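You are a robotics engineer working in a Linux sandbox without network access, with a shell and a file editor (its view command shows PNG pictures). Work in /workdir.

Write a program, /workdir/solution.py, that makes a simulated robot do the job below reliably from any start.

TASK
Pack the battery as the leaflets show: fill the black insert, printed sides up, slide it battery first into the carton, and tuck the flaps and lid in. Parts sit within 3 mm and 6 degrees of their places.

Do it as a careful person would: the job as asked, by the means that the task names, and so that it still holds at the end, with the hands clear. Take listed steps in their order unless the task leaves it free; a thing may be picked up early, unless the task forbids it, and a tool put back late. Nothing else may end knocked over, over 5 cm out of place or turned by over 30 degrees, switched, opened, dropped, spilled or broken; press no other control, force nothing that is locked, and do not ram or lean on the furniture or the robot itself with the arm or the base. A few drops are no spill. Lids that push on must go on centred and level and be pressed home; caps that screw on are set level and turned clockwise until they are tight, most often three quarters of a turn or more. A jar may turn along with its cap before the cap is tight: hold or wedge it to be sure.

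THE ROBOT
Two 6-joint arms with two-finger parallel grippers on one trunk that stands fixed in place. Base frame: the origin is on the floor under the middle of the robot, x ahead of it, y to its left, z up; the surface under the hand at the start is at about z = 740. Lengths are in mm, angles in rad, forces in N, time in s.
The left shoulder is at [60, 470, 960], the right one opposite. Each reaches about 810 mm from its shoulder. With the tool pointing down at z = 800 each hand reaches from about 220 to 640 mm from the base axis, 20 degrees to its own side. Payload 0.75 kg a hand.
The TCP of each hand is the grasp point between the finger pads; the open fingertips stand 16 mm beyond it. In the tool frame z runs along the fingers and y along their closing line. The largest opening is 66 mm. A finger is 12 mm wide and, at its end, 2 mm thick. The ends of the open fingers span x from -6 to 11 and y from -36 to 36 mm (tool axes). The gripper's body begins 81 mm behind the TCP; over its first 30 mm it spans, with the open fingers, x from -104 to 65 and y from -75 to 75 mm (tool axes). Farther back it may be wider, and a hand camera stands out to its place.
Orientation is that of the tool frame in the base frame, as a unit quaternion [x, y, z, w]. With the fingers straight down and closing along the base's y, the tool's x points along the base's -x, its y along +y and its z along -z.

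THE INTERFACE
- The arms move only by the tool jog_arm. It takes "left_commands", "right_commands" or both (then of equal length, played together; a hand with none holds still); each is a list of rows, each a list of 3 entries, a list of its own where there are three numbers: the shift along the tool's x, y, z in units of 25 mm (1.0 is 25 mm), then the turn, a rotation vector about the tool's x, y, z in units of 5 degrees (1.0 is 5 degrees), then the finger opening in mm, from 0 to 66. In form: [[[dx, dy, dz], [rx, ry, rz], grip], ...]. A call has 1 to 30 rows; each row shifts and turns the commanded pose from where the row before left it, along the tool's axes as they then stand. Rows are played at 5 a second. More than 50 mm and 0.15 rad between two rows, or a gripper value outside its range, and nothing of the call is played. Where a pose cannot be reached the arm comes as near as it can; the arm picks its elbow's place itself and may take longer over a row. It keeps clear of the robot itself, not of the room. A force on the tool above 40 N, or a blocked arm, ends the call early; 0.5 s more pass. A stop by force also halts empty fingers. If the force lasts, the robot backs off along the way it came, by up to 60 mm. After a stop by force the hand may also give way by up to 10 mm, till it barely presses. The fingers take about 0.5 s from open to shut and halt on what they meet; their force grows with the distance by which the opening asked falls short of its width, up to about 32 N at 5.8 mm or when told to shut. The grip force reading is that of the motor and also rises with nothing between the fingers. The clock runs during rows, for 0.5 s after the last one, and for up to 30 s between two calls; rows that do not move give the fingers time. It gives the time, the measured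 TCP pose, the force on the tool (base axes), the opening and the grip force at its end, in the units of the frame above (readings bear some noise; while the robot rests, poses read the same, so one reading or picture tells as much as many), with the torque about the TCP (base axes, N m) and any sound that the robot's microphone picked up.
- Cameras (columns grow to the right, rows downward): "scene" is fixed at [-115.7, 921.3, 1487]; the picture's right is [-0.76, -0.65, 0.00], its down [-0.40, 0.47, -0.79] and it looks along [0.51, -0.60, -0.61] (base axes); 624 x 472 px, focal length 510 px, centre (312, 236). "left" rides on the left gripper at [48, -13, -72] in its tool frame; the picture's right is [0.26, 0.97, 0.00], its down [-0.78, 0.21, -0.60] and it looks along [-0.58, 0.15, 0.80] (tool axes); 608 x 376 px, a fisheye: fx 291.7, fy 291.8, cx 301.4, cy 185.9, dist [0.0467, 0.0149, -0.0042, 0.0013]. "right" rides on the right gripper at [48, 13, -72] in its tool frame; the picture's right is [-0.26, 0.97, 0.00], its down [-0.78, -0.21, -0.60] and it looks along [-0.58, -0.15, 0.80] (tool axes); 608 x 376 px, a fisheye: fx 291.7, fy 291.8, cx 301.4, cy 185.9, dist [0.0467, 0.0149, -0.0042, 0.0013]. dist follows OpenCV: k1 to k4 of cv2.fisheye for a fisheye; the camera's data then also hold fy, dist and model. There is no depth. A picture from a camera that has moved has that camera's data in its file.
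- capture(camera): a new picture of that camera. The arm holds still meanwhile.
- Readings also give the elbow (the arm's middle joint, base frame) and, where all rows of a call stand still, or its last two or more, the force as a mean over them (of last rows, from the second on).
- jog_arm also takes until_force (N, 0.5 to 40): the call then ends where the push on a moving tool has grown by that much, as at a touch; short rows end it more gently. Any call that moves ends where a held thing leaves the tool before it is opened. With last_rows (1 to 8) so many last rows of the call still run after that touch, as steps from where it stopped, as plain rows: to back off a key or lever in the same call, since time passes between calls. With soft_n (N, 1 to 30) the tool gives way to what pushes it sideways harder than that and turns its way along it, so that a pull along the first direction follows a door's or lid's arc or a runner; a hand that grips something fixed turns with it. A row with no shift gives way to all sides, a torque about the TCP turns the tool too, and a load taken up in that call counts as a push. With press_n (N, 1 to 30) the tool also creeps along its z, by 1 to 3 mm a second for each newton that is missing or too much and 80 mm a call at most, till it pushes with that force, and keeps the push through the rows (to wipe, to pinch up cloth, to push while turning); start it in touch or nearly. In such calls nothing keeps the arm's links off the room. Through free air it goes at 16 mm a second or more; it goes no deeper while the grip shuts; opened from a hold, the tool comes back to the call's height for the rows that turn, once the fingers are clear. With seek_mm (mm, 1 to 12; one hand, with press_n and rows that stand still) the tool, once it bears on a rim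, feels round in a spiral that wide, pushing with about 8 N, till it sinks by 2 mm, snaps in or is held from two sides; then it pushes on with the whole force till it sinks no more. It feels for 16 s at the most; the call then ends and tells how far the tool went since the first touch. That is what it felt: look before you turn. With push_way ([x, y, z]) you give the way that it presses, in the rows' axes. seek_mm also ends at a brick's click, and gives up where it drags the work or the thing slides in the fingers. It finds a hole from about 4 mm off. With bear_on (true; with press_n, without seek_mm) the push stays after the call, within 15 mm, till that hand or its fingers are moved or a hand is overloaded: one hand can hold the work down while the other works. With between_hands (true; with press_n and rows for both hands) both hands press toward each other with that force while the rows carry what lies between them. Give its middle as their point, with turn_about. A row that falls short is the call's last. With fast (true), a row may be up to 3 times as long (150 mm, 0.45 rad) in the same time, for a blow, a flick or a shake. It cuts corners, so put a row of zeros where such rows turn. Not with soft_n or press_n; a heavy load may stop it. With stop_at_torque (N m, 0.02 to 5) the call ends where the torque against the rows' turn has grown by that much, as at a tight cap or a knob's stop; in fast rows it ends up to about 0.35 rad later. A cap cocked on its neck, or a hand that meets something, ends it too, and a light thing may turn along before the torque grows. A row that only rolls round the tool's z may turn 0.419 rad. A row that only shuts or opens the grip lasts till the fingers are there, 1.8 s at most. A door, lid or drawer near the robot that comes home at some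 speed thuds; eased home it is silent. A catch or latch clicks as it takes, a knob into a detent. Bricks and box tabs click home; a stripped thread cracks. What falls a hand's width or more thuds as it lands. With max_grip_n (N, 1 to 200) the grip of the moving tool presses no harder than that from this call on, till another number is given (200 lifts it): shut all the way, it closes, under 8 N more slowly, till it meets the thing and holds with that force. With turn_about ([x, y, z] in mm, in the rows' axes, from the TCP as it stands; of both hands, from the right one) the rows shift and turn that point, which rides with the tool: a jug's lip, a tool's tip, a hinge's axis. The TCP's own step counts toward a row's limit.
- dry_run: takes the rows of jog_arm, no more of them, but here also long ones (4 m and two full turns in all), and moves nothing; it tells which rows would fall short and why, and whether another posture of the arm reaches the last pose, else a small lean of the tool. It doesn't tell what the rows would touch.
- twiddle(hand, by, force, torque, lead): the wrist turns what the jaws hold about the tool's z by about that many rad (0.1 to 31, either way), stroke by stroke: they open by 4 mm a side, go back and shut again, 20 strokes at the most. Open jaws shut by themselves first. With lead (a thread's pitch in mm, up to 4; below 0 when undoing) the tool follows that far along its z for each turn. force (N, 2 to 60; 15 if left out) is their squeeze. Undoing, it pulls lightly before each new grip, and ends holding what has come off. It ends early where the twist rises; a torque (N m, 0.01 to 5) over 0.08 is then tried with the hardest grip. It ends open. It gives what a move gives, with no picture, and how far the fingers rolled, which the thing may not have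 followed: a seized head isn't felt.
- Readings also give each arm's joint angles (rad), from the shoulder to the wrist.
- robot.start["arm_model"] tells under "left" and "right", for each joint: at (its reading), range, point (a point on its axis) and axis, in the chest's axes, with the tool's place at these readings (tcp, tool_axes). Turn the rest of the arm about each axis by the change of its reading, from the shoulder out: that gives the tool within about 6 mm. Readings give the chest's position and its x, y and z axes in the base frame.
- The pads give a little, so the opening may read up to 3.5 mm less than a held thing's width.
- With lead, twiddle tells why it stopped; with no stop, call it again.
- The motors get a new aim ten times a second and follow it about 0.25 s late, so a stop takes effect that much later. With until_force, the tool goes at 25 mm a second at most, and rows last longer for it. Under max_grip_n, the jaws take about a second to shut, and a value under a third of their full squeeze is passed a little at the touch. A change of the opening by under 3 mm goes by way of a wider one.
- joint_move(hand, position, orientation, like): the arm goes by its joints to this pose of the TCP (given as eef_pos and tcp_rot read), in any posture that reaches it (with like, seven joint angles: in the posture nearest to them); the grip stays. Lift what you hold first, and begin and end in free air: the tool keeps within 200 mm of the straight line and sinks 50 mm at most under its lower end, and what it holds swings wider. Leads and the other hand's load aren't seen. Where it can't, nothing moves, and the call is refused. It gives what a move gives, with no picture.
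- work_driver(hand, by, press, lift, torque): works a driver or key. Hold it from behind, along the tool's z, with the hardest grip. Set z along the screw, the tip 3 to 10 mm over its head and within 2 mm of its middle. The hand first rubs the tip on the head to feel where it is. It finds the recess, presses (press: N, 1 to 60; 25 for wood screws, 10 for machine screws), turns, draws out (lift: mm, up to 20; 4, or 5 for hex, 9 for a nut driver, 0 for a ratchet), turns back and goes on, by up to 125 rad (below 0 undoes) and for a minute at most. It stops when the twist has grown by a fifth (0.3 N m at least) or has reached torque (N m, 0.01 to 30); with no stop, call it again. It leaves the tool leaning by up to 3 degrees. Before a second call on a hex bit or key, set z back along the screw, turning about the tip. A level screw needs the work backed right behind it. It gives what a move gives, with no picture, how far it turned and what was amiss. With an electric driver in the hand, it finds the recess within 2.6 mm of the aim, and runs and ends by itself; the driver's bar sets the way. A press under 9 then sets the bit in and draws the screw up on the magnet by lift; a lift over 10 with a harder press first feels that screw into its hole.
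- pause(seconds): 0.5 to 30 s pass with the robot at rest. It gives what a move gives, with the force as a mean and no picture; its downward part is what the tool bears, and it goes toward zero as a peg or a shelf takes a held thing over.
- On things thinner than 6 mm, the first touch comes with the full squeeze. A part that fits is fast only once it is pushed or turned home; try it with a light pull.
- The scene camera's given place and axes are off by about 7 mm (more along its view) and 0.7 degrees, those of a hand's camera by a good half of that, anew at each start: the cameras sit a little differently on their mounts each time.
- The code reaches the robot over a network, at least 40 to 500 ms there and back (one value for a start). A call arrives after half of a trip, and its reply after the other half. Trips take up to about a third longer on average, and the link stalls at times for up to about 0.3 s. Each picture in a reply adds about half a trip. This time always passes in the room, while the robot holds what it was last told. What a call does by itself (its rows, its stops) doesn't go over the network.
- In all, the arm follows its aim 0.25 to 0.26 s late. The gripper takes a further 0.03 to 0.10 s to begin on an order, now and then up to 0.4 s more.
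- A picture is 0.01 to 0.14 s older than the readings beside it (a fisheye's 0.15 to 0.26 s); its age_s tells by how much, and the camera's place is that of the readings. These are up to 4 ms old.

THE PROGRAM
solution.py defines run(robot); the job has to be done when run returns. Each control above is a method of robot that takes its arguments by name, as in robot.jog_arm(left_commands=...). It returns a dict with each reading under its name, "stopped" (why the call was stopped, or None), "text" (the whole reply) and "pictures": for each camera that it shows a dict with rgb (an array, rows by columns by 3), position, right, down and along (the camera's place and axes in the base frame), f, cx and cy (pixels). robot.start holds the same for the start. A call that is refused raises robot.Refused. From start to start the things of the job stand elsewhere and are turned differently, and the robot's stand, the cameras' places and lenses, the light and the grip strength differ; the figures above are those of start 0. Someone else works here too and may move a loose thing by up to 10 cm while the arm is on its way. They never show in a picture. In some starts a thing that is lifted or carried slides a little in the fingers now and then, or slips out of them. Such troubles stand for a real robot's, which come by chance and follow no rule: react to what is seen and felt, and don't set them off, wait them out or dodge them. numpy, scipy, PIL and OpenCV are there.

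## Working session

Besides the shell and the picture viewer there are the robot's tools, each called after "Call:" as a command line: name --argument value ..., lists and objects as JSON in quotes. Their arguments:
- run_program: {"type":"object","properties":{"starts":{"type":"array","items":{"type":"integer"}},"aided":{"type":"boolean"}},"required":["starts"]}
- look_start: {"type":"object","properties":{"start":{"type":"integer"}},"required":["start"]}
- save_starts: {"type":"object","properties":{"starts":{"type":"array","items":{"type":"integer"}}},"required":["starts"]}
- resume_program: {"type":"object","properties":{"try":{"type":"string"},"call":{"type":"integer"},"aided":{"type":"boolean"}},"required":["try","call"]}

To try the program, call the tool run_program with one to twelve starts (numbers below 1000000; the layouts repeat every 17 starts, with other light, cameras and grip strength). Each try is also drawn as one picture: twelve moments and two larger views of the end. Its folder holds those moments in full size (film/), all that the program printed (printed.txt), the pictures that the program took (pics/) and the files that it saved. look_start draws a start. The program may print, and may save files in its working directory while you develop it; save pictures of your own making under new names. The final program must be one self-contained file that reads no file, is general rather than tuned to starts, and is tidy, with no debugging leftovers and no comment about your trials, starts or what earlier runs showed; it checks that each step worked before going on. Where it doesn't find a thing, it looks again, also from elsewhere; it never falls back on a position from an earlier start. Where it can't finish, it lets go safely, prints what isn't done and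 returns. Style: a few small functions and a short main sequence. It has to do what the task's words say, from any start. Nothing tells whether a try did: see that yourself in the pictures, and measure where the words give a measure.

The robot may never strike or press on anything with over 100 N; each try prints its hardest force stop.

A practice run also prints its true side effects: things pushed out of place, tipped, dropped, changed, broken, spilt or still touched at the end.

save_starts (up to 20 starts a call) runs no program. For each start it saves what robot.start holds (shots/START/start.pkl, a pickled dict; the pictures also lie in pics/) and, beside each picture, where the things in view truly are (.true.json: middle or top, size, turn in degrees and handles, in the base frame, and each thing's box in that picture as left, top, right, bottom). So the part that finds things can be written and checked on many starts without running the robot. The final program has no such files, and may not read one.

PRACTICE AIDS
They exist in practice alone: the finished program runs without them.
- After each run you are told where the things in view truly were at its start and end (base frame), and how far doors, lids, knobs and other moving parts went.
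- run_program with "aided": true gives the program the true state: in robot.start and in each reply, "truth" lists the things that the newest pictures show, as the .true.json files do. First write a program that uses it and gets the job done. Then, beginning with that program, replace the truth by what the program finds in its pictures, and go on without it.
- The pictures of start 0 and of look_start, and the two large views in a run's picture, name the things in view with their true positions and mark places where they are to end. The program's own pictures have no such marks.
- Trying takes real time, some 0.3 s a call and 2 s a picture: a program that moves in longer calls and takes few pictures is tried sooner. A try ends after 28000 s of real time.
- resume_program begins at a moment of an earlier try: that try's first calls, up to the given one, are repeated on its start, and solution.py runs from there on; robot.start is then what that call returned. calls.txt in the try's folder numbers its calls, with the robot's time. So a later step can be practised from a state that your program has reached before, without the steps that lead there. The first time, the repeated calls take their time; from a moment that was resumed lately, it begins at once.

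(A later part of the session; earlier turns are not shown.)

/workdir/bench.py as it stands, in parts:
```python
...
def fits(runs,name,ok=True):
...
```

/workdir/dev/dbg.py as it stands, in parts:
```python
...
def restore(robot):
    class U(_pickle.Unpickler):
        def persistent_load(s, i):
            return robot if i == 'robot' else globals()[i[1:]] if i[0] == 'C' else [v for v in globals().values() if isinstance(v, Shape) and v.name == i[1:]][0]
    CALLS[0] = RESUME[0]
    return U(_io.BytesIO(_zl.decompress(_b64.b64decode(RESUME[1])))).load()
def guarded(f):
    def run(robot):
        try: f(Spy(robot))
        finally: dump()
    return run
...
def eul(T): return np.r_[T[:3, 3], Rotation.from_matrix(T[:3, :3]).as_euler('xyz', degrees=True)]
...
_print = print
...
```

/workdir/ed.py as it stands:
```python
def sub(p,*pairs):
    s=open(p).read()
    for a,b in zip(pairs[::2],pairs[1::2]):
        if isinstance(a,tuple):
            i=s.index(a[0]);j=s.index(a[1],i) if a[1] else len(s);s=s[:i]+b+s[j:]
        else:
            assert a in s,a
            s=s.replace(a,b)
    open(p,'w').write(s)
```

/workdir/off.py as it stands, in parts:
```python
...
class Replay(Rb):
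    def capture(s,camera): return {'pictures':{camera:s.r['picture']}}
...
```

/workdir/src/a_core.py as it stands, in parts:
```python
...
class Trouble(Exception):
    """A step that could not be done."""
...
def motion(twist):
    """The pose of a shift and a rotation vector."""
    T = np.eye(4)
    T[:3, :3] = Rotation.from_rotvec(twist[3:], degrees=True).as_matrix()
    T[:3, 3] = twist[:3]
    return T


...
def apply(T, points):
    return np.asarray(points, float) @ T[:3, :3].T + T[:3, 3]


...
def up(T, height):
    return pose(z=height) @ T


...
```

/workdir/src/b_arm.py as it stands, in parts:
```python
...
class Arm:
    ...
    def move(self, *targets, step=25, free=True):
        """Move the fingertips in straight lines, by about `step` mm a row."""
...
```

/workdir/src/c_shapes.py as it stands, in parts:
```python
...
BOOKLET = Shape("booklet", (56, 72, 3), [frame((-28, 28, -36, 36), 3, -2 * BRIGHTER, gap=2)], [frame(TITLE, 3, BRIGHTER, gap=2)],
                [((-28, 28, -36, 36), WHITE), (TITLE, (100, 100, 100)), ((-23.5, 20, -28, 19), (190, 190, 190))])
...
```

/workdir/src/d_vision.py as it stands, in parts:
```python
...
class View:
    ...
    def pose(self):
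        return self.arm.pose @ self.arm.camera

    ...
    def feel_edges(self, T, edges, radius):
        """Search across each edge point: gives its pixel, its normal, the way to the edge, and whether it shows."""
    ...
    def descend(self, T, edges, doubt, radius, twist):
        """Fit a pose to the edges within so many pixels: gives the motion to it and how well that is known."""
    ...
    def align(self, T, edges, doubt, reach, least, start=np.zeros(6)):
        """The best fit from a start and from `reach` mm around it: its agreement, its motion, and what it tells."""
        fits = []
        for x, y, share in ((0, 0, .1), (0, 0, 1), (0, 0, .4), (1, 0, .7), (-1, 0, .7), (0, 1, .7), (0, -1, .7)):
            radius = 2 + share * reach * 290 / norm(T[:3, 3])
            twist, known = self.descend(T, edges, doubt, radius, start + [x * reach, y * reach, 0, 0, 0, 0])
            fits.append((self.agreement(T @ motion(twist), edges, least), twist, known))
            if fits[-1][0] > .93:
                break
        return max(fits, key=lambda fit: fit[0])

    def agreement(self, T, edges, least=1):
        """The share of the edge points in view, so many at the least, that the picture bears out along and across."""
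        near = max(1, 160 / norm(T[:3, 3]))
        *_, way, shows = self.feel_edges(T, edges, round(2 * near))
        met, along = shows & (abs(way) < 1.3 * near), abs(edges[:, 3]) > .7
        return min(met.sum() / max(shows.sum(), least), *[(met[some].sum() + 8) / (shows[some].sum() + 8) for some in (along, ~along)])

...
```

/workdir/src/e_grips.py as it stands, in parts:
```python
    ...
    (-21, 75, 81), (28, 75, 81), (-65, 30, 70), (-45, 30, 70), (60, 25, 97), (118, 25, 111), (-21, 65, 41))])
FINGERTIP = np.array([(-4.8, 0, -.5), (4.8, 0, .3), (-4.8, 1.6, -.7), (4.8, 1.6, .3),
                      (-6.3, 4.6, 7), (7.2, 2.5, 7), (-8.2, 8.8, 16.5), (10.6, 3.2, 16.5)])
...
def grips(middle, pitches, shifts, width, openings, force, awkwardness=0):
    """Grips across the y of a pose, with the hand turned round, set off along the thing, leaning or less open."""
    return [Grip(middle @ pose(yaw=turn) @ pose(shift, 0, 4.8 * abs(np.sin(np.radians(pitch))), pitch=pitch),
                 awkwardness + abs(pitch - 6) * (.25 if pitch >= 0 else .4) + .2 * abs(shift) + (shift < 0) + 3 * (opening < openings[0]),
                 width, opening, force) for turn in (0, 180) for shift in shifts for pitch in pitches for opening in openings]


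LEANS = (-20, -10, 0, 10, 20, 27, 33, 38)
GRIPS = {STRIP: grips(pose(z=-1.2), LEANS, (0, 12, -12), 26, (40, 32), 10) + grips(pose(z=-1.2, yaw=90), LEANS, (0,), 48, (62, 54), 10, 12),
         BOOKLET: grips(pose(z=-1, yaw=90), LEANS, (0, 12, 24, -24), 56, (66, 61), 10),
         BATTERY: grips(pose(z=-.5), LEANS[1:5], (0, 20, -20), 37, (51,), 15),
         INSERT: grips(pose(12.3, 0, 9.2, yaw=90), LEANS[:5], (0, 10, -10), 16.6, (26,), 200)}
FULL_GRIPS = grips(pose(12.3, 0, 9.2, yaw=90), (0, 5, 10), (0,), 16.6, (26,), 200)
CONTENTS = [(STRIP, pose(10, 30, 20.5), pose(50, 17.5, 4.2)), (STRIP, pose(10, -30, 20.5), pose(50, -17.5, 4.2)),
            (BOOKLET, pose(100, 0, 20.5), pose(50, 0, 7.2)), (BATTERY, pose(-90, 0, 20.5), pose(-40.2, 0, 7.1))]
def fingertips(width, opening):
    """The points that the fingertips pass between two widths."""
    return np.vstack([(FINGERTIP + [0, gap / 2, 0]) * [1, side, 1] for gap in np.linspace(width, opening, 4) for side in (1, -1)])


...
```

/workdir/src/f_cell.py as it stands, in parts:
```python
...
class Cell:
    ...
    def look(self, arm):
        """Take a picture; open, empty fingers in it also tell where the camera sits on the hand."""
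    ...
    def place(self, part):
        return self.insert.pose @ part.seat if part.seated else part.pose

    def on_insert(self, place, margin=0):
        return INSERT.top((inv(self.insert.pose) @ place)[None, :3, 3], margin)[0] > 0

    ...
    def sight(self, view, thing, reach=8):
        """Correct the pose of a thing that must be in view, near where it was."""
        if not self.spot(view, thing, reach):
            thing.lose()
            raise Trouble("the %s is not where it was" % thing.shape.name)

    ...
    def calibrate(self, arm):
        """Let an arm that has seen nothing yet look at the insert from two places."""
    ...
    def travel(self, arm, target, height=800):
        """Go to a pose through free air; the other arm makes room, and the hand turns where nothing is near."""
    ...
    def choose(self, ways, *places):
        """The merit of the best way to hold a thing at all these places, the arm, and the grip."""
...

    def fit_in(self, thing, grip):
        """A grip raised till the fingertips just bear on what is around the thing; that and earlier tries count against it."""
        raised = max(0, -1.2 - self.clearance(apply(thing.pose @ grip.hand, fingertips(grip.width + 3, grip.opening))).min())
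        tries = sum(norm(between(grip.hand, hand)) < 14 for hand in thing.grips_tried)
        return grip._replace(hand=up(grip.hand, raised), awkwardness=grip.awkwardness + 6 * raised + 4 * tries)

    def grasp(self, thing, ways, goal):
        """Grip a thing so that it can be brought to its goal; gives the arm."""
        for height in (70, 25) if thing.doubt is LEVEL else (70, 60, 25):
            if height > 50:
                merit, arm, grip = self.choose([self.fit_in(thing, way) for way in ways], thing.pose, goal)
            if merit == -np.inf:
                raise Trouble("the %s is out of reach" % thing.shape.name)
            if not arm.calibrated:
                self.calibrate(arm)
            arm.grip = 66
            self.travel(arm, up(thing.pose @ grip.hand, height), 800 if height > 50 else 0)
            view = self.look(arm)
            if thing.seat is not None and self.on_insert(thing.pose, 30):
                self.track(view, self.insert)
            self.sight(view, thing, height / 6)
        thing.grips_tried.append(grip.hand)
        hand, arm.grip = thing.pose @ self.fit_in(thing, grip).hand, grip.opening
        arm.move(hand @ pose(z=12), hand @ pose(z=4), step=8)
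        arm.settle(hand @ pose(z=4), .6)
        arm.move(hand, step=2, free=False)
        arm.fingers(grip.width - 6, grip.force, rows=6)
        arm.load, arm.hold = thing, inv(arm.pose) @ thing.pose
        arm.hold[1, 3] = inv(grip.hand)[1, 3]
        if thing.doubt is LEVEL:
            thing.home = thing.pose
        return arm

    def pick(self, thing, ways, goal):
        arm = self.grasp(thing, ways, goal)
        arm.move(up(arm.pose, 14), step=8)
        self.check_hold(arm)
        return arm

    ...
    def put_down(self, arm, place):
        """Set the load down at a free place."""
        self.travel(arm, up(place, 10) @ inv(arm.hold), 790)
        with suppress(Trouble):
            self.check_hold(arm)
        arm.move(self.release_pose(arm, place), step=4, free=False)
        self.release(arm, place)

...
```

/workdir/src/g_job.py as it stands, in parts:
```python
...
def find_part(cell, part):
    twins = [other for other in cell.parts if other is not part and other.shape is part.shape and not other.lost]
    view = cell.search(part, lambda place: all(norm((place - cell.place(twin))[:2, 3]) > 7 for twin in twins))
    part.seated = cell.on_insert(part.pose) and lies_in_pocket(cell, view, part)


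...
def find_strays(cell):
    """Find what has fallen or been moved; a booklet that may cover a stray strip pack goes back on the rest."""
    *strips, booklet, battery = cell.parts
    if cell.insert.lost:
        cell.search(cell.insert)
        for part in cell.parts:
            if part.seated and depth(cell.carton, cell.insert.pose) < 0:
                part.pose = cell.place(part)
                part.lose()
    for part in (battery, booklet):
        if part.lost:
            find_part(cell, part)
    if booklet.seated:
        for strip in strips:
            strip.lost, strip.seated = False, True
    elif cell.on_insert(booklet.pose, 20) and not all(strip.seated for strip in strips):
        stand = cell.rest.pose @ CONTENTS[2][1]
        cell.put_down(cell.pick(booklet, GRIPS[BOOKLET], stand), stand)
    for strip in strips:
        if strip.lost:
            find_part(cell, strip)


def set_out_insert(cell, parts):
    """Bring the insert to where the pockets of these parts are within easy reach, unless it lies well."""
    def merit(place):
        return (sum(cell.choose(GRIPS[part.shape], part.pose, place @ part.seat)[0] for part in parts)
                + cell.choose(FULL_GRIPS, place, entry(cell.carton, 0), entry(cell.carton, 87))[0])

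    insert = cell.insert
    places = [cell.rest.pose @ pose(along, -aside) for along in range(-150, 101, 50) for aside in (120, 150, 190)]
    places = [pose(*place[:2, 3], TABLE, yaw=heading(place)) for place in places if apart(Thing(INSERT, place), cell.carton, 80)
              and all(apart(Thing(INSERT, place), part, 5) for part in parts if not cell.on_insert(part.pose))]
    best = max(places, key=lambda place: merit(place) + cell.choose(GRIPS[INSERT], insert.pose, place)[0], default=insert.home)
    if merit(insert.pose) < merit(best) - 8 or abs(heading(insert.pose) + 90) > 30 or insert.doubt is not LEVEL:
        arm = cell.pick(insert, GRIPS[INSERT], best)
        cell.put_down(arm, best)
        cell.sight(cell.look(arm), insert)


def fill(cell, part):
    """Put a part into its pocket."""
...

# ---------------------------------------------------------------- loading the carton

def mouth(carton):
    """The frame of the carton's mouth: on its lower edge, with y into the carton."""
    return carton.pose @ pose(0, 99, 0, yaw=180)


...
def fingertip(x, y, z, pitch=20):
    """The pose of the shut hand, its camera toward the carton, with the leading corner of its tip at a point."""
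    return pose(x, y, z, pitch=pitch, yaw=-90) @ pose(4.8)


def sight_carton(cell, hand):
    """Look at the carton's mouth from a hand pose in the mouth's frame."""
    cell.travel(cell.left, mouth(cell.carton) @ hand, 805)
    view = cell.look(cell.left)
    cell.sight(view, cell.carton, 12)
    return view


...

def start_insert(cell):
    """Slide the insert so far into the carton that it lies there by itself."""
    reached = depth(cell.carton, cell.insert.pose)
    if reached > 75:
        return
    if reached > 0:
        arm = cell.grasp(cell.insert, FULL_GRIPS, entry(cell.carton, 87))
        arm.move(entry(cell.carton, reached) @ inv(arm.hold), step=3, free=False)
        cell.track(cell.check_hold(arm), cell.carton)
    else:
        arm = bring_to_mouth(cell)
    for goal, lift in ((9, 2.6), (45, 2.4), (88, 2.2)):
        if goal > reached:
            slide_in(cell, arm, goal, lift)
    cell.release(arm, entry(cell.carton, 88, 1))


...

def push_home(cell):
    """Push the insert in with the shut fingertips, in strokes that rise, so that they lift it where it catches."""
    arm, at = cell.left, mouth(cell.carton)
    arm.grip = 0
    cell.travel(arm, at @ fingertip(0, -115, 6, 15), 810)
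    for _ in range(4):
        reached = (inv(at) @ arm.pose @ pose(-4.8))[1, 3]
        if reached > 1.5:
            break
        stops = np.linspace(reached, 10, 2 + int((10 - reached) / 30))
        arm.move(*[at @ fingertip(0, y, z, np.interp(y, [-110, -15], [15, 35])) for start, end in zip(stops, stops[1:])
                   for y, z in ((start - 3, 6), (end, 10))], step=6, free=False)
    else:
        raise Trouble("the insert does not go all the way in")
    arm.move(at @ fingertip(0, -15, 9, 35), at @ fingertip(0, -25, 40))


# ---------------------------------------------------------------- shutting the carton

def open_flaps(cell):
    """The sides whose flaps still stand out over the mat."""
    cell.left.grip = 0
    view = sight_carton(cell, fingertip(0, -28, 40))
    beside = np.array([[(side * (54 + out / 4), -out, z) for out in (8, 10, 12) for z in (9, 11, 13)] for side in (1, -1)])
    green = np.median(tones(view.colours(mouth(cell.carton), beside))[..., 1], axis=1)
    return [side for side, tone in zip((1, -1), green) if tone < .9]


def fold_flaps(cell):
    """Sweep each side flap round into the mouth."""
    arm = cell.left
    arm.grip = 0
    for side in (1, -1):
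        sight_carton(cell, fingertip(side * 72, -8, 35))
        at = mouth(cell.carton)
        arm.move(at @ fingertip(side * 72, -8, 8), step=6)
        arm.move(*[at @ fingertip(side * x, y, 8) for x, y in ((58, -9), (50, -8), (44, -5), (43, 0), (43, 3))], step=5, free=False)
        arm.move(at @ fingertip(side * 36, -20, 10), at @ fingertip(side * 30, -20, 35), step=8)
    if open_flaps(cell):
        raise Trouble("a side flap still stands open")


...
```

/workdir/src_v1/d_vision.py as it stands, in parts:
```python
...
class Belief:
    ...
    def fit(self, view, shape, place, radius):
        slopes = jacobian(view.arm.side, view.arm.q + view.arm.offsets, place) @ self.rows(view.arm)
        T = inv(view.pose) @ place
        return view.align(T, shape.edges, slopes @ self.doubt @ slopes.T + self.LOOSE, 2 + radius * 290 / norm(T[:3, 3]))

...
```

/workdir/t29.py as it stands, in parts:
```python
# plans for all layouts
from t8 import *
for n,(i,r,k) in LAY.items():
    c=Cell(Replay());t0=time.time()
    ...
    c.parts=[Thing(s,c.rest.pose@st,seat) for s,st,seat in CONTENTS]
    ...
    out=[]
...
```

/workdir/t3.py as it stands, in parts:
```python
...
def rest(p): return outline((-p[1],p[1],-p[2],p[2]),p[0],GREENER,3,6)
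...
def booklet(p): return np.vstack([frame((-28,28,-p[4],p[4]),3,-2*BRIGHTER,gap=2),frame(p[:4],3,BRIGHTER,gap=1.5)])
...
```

```bash
cd /workdir; cp -r src src_v3; python3 - <<'E'
from ed import sub
sub('src/g_job.py',
 ('def push_home(cell):','# ---------------------------------------------------------------- shutting'),
'''def push_home(cell):
    """Push the insert in with the shut fingertips. Each stroke starts low and rises, to lift the insert where it catches."""
    def pusher(y, rise=0):
        return mouth(cell.carton) @ fingertip(0, y, np.interp(y, [-110, -50], [-1, 6]) + rise, np.interp(y, [-110, -15], [15, 35]))

    arm = cell.left
    arm.grip = 0
    cell.travel(arm, pusher(-116), 810)
    for _ in range(10):
        reached = (inv(mouth(cell.carton)) @ arm.pose @ pose(-4.8))[1, 3]
        if reached > 1.5:
            return arm.move(pusher(-15, 3), pusher(-25, 35))
        arm.move(pusher(reached - 5, 4), pusher(reached - 5), pusher(min(reached + 38, 10), 4), step=6, free=False)
    raise Trouble("the insert does not go all the way in")


''',
 ('def open_flaps(cell):','    beside ='),
'''def sight_mouth(cell):
    cell.left.grip = 0
    return sight_carton(cell, fingertip(0, -25, 80, 22))


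def open_flaps(cell):
    """The sides whose flaps still stand out over the mat."""
    view = sight_mouth(cell)
''',
 '''    cell.left.grip = 0
    view = sight_carton(cell, fingertip(0, -28, 40))
''','''    view = sight_mouth(cell)
''',
 'sight_carton(cell, fingertip(side * 72, -8, 35))','sight_carton(cell, fingertip(side * 72, 0, 46, 22))')
sub('src/d_vision.py',
 ('        fits = []\n        for x, y, share','    def agreement'),
'''        fits, expected = [], min(least, self.feel_edges(T @ motion(start), edges, 2)[3].sum())
        for x, y, share in ((0, 0, .1), (0, 0, 1), (0, 0, .4), (1, 0, .7), (-1, 0, .7), (0, 1, .7), (0, -1, .7)):
            radius = 2 + share * reach * 290 / norm(T[:3, 3])
            twist, known = self.descend(T, edges, doubt, radius, start + [x * reach, y * reach, 0, 0, 0, 0])
            fits.append((self.agreement(T @ motion(twist), edges, max(expected, least / 2)), twist, known))
            if fits[-1][0] > .93:
                break
        _, twist, known = max(fits, key=lambda fit: fit[0])
        return self.agreement(T @ motion(twist), edges, least), twist, known

''')
sub('src/e_grips.py',
 ('FINGERTIP = ','AT_EASE'),
'''FINGERTIP = np.vstack([[(-4.8, 0, -.5), (4.8, 0, .3)], np.linspace((-4.8, 1.6, -.7), (-8.2, 8.8, 16.5), 12),
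                       np.linspace((4.8, 1.6, .3), (10.6, 3.2, 16.5), 4)])
''','(62, 54), 10, 12)','(62, 54), 10, 22)')
E
python3 t29.py
```

```text
0 0s l y90 p0 s12 m14 z9.2 o26 r0.3 | l y0 p10 s0 m12 z-0.4 o40 r4.9 | l y0 p10 s0 m14 z-0.4 o40 r4.9 | l y-90 p10 s0 m14 z-0.2 o66 r8.5 | l y0 p10 s0 m14 z0.3 o51 r0.3 | l y90 p5 s12 m15 z9.6 o26 r0.3 0.68
1 1s - | r y0 p20 s0 m4 z0.4 o40 r4.9 | r y0 p10 s0 m10 z-0.4 o40 r4.9 | r y-90 p0 s0 m10 z-1.0 o66 r9.5 | l y180 p10 s0 m14 z0.3 o51 r0.3 | l y90 p5 s12 m15 z9.6 o26 r0.3 0.38
2 1s l y90 p10 s12 m14 z10.0 o26 r0.3 | r y0 p20 s12 m2 z0.4 o40 r4.9 | r y0 p10 s0 m10 z-0.4 o40 r4.9 | r y-90 p10 s0 m10 z-0.2 o66 r8.5 | l y180 p10 s0 m14 z0.3 o51 r0.3 | l y90 p5 s12 m15 z9.6 o26 r0.3 0.60
3 1s l y90 p10 s12 m14 z10.0 o26 r0.3 | r y0 p10 s0 m8 z-0.4 o40 r4.9 | r y0 p10 s0 m10 z-0.4 o40 r4.9 | r y-90 p0 s0 m10 z-1.0 o66 r9.5 | l y0 p10 s0 m14 z0.3 o51 r0.3 | l y90 p5 s12 m15 z9.6 o26 r0.3 0.47
4 1s l y90 p20 s12 m12 z10.8 o26 r0.3 | l y180 p10 s0 m12 z-0.4 o40 r4.9 | l y0 p10 s0 m14 z-0.4 o40 r4.9 | l y-90 p10 s0 m13 z-0.2 o66 r8.5 | l y0 p10 s0 m14 z0.3 o51 r0.3 | l y90 p5 s12 m15 z9.6 o26 r0.3 0.76
5 0s - | l y180 p10 s0 m12 z-0.4 o40 r4.9 | l y0 p10 s0 m14 z-0.4 o40 r4.9 | l y-90 p0 s24 m9 z-1.0 o66 r9.5 | l y0 p10 s0 m14 z0.3 o51 r0.3 | l y90 p5 s12 m15 z9.6 o26 r0.3 0.50
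6 1s l y90 p10 s12 m14 z10.0 o26 r0.3 | l y180 p10 s12 m10 z-0.4 o40 r4.9 | l y180 p10 s0 m14 z-0.4 o40 r4.9 | r y-90 p0 s0 m10 z-1.0 o66 r9.5 | l y0 p10 s0 m14 z0.3 o51 r0.3 | l y90 p5 s12 m15 z9.6 o26 r0.3 0.58
7 1s l y90 p20 s16 m10 z10.8 o26 r0.3 | l y180 p10 s0 m12 z-0.4 o40 r4.9 | l y180 p10 s0 m14 z-0.4 o40 r4.9 | r y-90 p10 s0 m10 z-0.2 o66 r8.5 | l y0 p10 s0 m14 z0.3 o51 r0.3 | l y90 p5 s12 m15 z9.6 o26 r0.3 0.76
8 1s l y90 p10 s12 m14 z10.0 o26 r0.3 | l y180 p10 s0 m12 z-0.4 o40 r4.9 | l y180 p10 s0 m14 z-0.4 o40 r4.9 | r y-90 p10 s0 m10 z-0.2 o66 r8.5 | l y0 p10 s0 m14 z0.3 o51 r0.3 | l y90 p5 s12 m15 z9.6 o26 r0.3 0.68
9 1s l y-90 p0 s12 m9 z9.2 o26 r0.3 | r y0 p10 s0 m8 z-0.4 o40 r4.9 | l y180 p10 s0 m14 z-0.4 o40 r4.9 | r y-90 p0 s0 m10 z-1.0 o66 r9.5 | l y0 p10 s0 m14 z0.3 o51 r0.3 | l y90 p5 s12 m15 z9.6 o26 r0.3 0.47
10 0s - | l y180 p10 s0 m12 z-0.4 o40 r4.9 | l y0 p10 s0 m14 z-0.4 o40 r4.9 | l y-90 p10 s0 m14 z-0.2 o66 r8.5 | l y0 p10 s0 m14 z0.3 o51 r0.3 | l y90 p5 s12 m15 z9.6 o26 r0.3 0.58
11 1s r y-90 p10 s12 m10 z10.0 o26 r0.3 | l y-90 p27 s0 m-14 z1.0 o62 r5.2 | l y180 p20 s0 m12 z0.4 o40 r4.9 | l y-90 p33 s24 m-3 z1.6 o66 r8.5 | l y180 p10 s0 m14 z0.3 o51 r0.3 | l y-90 p5 s12 m15 z9.6 o26 r0.3 0.27
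12 0s l y90 p10 s12 m14 z10.0 o26 r0.3 | l y180 p10 s0 m12 z-0.4 o40 r4.9 | l y0 p10 s0 m14 z-0.4 o40 r4.9 | l y-90 p20 s0 m12 z0.6 o66 r8.5 | l y0 p10 s0 m14 z0.3 o51 r0.3 | l y90 p5 s12 m15 z9.6 o26 r0.3 0.60
13 1s l y90 p20 s16 m10 z10.8 o26 r0.3 | l y180 p10 s0 m12 z-0.4 o40 r4.9 | l y180 p10 s0 m7 z-0.4 o40 r4.9 | r y-90 p0 s0 m9 z-1.0 o66 r9.5 | l y0 p10 s0 m14 z0.3 o51 r0.3 | l y90 p5 s12 m15 z9.6 o26 r0.3 0.68
14 0s l y90 p10 s12 m14 z10.0 o26 r0.3 | l y180 p10 s0 m12 z-0.4 o40 r4.9 | l y0 p10 s0 m14 z-0.4 o40 r4.9 | l y-90 p20 s0 m12 z0.6 o66 r8.5 | l y0 p10 s0 m14 z0.3 o51 r0.3 | l y90 p5 s12 m15 z9.6 o26 r0.3 0.68
15 2s l y90 p10 s12 m14 z10.0 o26 r0.3 | l y180 p27 s0 m4 z1.0 o40 r4.9 | l y180 p10 s0 m14 z-0.4 o40 r4.9 | r y-90 p33 s24 m-1 z1.6 o66 r8.5 | l y180 p10 s0 m14 z0.3 o51 r0.3 | l y90 p5 s12 m15 z9.6 o26 r0.3 0.58
16 0s - | l y0 p10 s0 m12 z-0.4 o40 r4.9 | l y0 p10 s0 m14 z-0.4 o40 r4.9 | l y-90 p0 s12 m11 z-1.0 o66 r9.5 | l y0 p10 s0 m14 z0.3 o51 r0.3 | l y90 p5 s12 m15 z9.6 o26 r0.3 0.75
```

```bash
cd /workdir; python3 - <<'E'
from ed import sub
sub('src/e_grips.py',
 ('FINGERTIP = ','AT_EASE'),
'''FINGERTIP = np.vstack([[(-4.8, 0, -.5), (4.8, 0, .3), (-4.8, 3, -.7)], np.linspace((-4.8, 1.6, -.7), (-8.2, 8.8, 16.5), 12),
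                       np.linspace((4.8, 3, .3), (10.6, 3.2, 16.5), 4)])
''')
E
python3 t29.py | sed -n '1p;12p'
cat >> dev/dbg.py <<'E'
def contents(robot, tag=''):
    T = robot.capture(camera='scene')['truth'] + robot.capture(camera='left')['truth']
    T = list({(t['name'], tuple(t['centre'])): t for t in T if t['name'] in ('pocket insert', 'adhesive strip pack', 'warranty booklet', 'replacement battery')}.values())
    i = [t for t in T if t['name'] == 'pocket insert'][0]; P = inv(pose(*i['centre'][:2], i['centre'][2] - 7, yaw=i['yaw']))
    _print(tag, 'insert', i['centre'], i['yaw'], i['tilt'], *['| %s %s y%d t%d' % (t['name'].split()[1][:4], apply(P, t['centre']).round(), t['yaw'] - i['yaw'], t['tilt']) for t in T if t is not i])
E
cat > dev/p3.py <<'E'
def run(robot):
    cell, = restore(robot)
    find_strays(cell)
    contents(robot, 'found')
    arm = cell.left; arm.grip = 0
    at = cell.insert.pose @ pose(50, 0, 10.2, yaw=90)
    cell.travel(arm, up(at, 25)); cell.sight(cell.look(arm), cell.insert)
    at = cell.insert.pose @ pose(50, 0, 10.2, yaw=90)
    for press in (2, 4, 6):
        arm.move(up(at, -press), step=4, free=False)
        contents(robot, 'pressed %s %s' % (eul(inv(at) @ arm.pose)[:3], LAST['r'].get('left_wrist_force')))
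        for k in range(2):
            arm.move(*[at @ pose(5 * np.cos(a), 5 * np.sin(a), -press) for a in np.arange(0, 9) * np.pi / 4], step=4, free=False)
            contents(robot, 'rubbed %s' % eul(inv(at) @ arm.pose)[:3])
    arm.move(up(at, 30))
    contents(robot, 'end')
run = guarded(run)
E
python3 build.py p3.py 032_start8 trouble1
```

```text
0 0s l y90 p0 s12 m14 z9.2 o26 r0.3 | l y0 p10 s0 m12 z-0.4 o40 r4.9 | l y0 p10 s0 m14 z-0.4 o40 r4.9 | l y-90 p10 s0 m14 z-0.2 o66 r8.5 | l y0 p10 s0 m14 z0.3 o51 r0.3 | l y90 p5 s12 m15 z9.6 o26 r0.3 0.68
11 2s r y-90 p10 s12 m10 z10.0 o26 r0.3 | l y-90 p27 s0 m-14 z1.0 o62 r11.7 | l y180 p20 s0 m12 z0.4 o40 r4.9 | l y-90 p33 s24 m-3 z1.6 o66 r8.5 | l y180 p10 s0 m14 z0.3 o51 r0.3 | l y-90 p5 s12 m15 z9.6 o26 r0.3 0.27
resume at call 192
```

Call:
resume_program --try "032_start8" --call 192 --aided true

```text
start 8: the program ran to its end; ended at 446 s after 41 calls; force stops 0; side effects: none; picture: runs/035_start8/film.png
truly, at the start (base frame, mm): pocket insert middle [302.0, 167.0, 747.0], turned -88.0 degrees; replacement battery middle [444.0, 164.0, 762.0], turned -84.0 degrees; warranty booklet middle [463.0, -25.0, 761.0], turned -84.0 degrees; adhesive strip pack middle [424.0, 61.0, 761.0], turned -84.0 degrees; adhesive strip pack middle [484.0, 68.0, 761.0], turned -84.0 degrees; open battery carton middle [370.0, 490.0, 780.0], turned 180.0 degrees; dust flap middle [426.0, 382.0, 781.0], turned to 105.0 degrees (shut 0.0, open 150.0); carton lid middle [370.0, 381.0, 769.0], turned to 100.0 degrees (shut 0.0, open 175.0); tuck tongue middle [370.0, 366.0, 768.0], turned to 80.0 degrees (shut -20.0, open 90.0); dust flap middle [314.0, 382.0, 781.0], turned to 105.0 degrees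 (shut 0.0, open 150.0); leaflet middle [646.0, 530.0, 873.0], turned -86.0 degrees; parts rest middle [453.0, 75.0, 750.0], turned -84.0 degrees; white cell nest middle [525.0, -288.0, 746.0], turned -90.0 degrees
truly, at the end (base frame, mm): pocket insert middle [336.0, 60.0, 747.0], turned -82.0 degrees; replacement battery middle [330.0, 101.0, 749.0], turned -82.0 degrees; warranty booklet middle [344.0, 10.0, 749.0], turned -82.0 degrees; open battery carton middle [370.0, 490.0, 780.0], turned 180.0 degrees; parts rest middle [453.0, 75.0, 750.0], turned -84.0 degrees; yellow cell nest middle [525.0, -458.0, 746.0], turned -90.0 degrees; blue cell nest middle [525.0, -373.0, 746.0], turned -90.0 degrees; white cell nest middle [525.0, -288.0, 746.0], turned -90.0 degrees; tuck tongue middle [370.0, 366.0, 768.0], turned to 80.0 degrees (shut -20.0, open 90.0); leaflet middle [704.0, 69.0, 873.0], turned -93.0 degrees; carton lid middle [370.0, 381.0, 769.0], turned to 100.0 degrees (shut 0.0, open 175.0); dust flap middle [314.0, 382.0, 781.0], turned to 105.0 degrees (shut 0.0, open 150.0); dust flap middle [426.0, 382.0, 781.0], turned to 105.0 degrees (shut 0.0, open 150.0); long sample battery middle [675.0, -453.0, 762.0], turned 0.0 degrees; short sample battery middle [675.0, -375.0, 762.0], turned 0.0 degrees; cell rest middle [675.0, -375.0, 750.0], turned -90.0 degrees
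truly, parts that move: dust flap turns from 0 (shut) to 150 (open) degrees: 105 at the start, 105 to 105 on the way, 105 at the end; carton lid turns from 0 (shut) to 175 (open) degrees: 100 at the start, 100 to 100 on the way, 100 at the end; tuck tongue turns from -20 (shut) to 90 (open) degrees: 80 at the start, 80 to 80 on the way, 80 at the end; dust flap turns from 0 (shut) to 150 (open) degrees: 105 at the start, 105 to 105 on the way, 105 at the end; dust flap turns from 0 (shut) to 150 (open) degrees: 105 at the start, 105 to 105 on the way, 105 at the end
found insert [335.0, 63.0, 747.0] -82.0 0 | batt [-42.  -1.   9.] y0 t0 | book [49. -1. 10.] y0 t2 | stri [ 45. -17.   7.] y0 t4 | stri [46. 18.  7.] y2 t4
pressed [-1.68 -0.43  1.1 ] [-4.4, 7.3, 2.2] insert [335.0, 63.0, 747.0] -82.0 0 | batt [-42.  -1.   9.] y0 t0 | book [50. -0.  9.] y0 t2 | stri [ 46. -18.   7.] y0 t4 | stri [47. 18.  7.] y2 t4 | book [50. -0. 10.] y0 t2
rubbed [ 1.84 -2.95  0.52] insert [335.0, 63.0, 747.0] -82.0 0 | batt [-42.  -1.   9.] y0 t0 | book [49.  0. 10.] y0 t2 | stri [ 45. -17.   7.] y0 t3 | stri [46. 18.  7.] y1 t3
rubbed [ 2.82 -2.47  0.53] insert [335.0, 63.0, 747.0] -82.0 0 | batt [-41.  -0.   9.] y0 t0 | book [49.  0. 10.] y0 t2 | stri [ 46. -18.   7.] y0 t2 | stri [46. 18.  7.] y1 t2
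pressed [ 2.42 -1.63  0.82] [-2.3, 4.3, 2.0] insert [335.0, 63.0, 747.0] -82.0 0 | batt [-41.  -0.   9.] y0 t0 | book [49.  0. 10.] y0 t2 | stri [ 46. -18.   7.] y0 t2 | stri [46. 18.  7.] y1 t2
rubbed [ 1.39 -3.63  0.79] insert [335.0, 63.0, 747.0] -82.0 0 | batt [-41.  -0.   9.] y0 t0 | book [50. -0.  9.] y0 t2 | stri [ 48. -18.   6.] y0 t4 | stri [48. 18.  7.] y1 t3
rubbed [ 2.19 -4.62  1.34] insert [336.0, 61.0, 747.0] -82.0 0 | batt [-41.  -0.   9.] y0 t0 | book [50. -0.  9.] y0 t2 | stri [ 49. -18.   5.] y0 t0 | stri [48. 18.  6.] y1 t4 | book [51.  1.  9.] y0 t2
pressed [ 1.71 -4.34  1.07] [2.7, -4.1, 2.6] insert [336.0, 61.0, 747.0] -82.0 0 | batt [-41.  -0.   9.] y0 t0 | book [49.  0.  9.] y0 t2 | stri [ 49. -18.   5.] y0 t0 | stri [47. 18.  7.] y1 t2
rubbed [ 1.65 -3.44 -0.02] insert [336.0, 61.0, 747.0] -82.0 0 | batt [-40.  -0.   9.] y0 t0 | book [51.  1.  9.] y0 t0 | stri [ 50. -18.   5.] y0 t0 | stri [50. 17.  5.] y0 t0
rubbed [ 1.52 -5.58 -0.04] insert [336.0, 60.0, 747.0] -82.0 0 | batt [-41.  -0.   9.] y0 t0 | book [51.  1.  9.] y0 t0 | stri [ 49. -18.   5.] y0 t0 | stri [50. 18.  5.] y0 t0
end insert [336.0, 60.0, 747.0] -82.0 0 | batt [-41.  -0.   9.] y0 t0 | book [51.  1.  9.] y0 t0 | stri [ 49. -18.   5.] y0 t0 | stri [50. 18.  5.] y0 t0
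```

```bash
cd /workdir; python3 - <<'E'
from ed import sub
sub('src/g_job.py',
 ('    if booklet.seated:\n','def set_out_insert'),
'''    if booklet.seated:
        return
    if cell.on_insert(booklet.pose, 20) and not all(strip.seated for strip in strips):
        stand = cell.rest.pose @ CONTENTS[2][1]
        cell.put_down(cell.pick(booklet, GRIPS[BOOKLET], stand), stand)
    for strip in strips:
        if strip.lost:
            find_part(cell, strip)


''',
'''# ---------------------------------------------------------------- loading the carton
''','''def rub_in(cell, strips, booklet):
    """Rub the booklet round with the shut fingertips, so that strip packs that have jumped under it slip back into their pockets."""
    _, arm, grip = cell.reach(RUBS, cell.place(booklet))
    arm.grip = 0
    cell.travel(arm, up(cell.place(booklet) @ grip.hand, 35))
    for _ in range(3):
        cell.sight(cell.look(arm), cell.insert)
        hand = cell.place(booklet) @ grip.hand
        arm.move(hand, step=8)
        arm.move(*[pose(7 * np.cos(turn), 7 * np.sin(turn), -6) @ hand for turn in np.arange(19) * np.pi / 3], step=5, free=False)
        arm.move(up(arm.pose, 10), up(hand, 35), step=8, free=False)
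    for strip in strips:
        strip.lost, strip.seated = False, True


# ---------------------------------------------------------------- loading the carton
''',
 ('    find_strays(cell)\n    loose','    start_insert(cell)'),
'''    find_strays(cell)
    *strips, booklet, _ = cell.parts
    loose = [part for part in cell.parts if not part.seated]
    if loose:
        set_out_insert(cell, loose)
    if booklet.seated and strips[0].lost:
        rub_in(cell, strips, booklet)
    for part in loose:
        if not part.seated:
            fill(cell, part)
''')
sub('src/e_grips.py','CONTENTS = ','RUBS = grips(pose(z=3, yaw=90), (0, 10, 20), (0,), 0, (0,), 0)\nCONTENTS = ')
sub('src/f_cell.py',
'''    def fit_in(self''','''    def reach(self, ways, *places):
        """The best arm, ready for work, and its grip."""
        merit, arm, grip = self.choose(ways, *places)
        if merit == -np.inf:
            raise Trouble("a thing is out of reach")
        if not arm.calibrated:
            self.calibrate(arm)
        return arm, grip

    def fit_in(self''',
 ('                merit, arm, grip = self.choose([self.fit_in','            arm.grip = 66'),
'''                arm, grip = self.reach([self.fit_in(thing, way) for way in ways], thing.pose, goal)
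''')
sub('src/g_job.py','_, arm, grip = cell.reach(RUBS','arm, grip = cell.reach(RUBS')
E
python3 build.py z1.py
```

```text
(no output)
```

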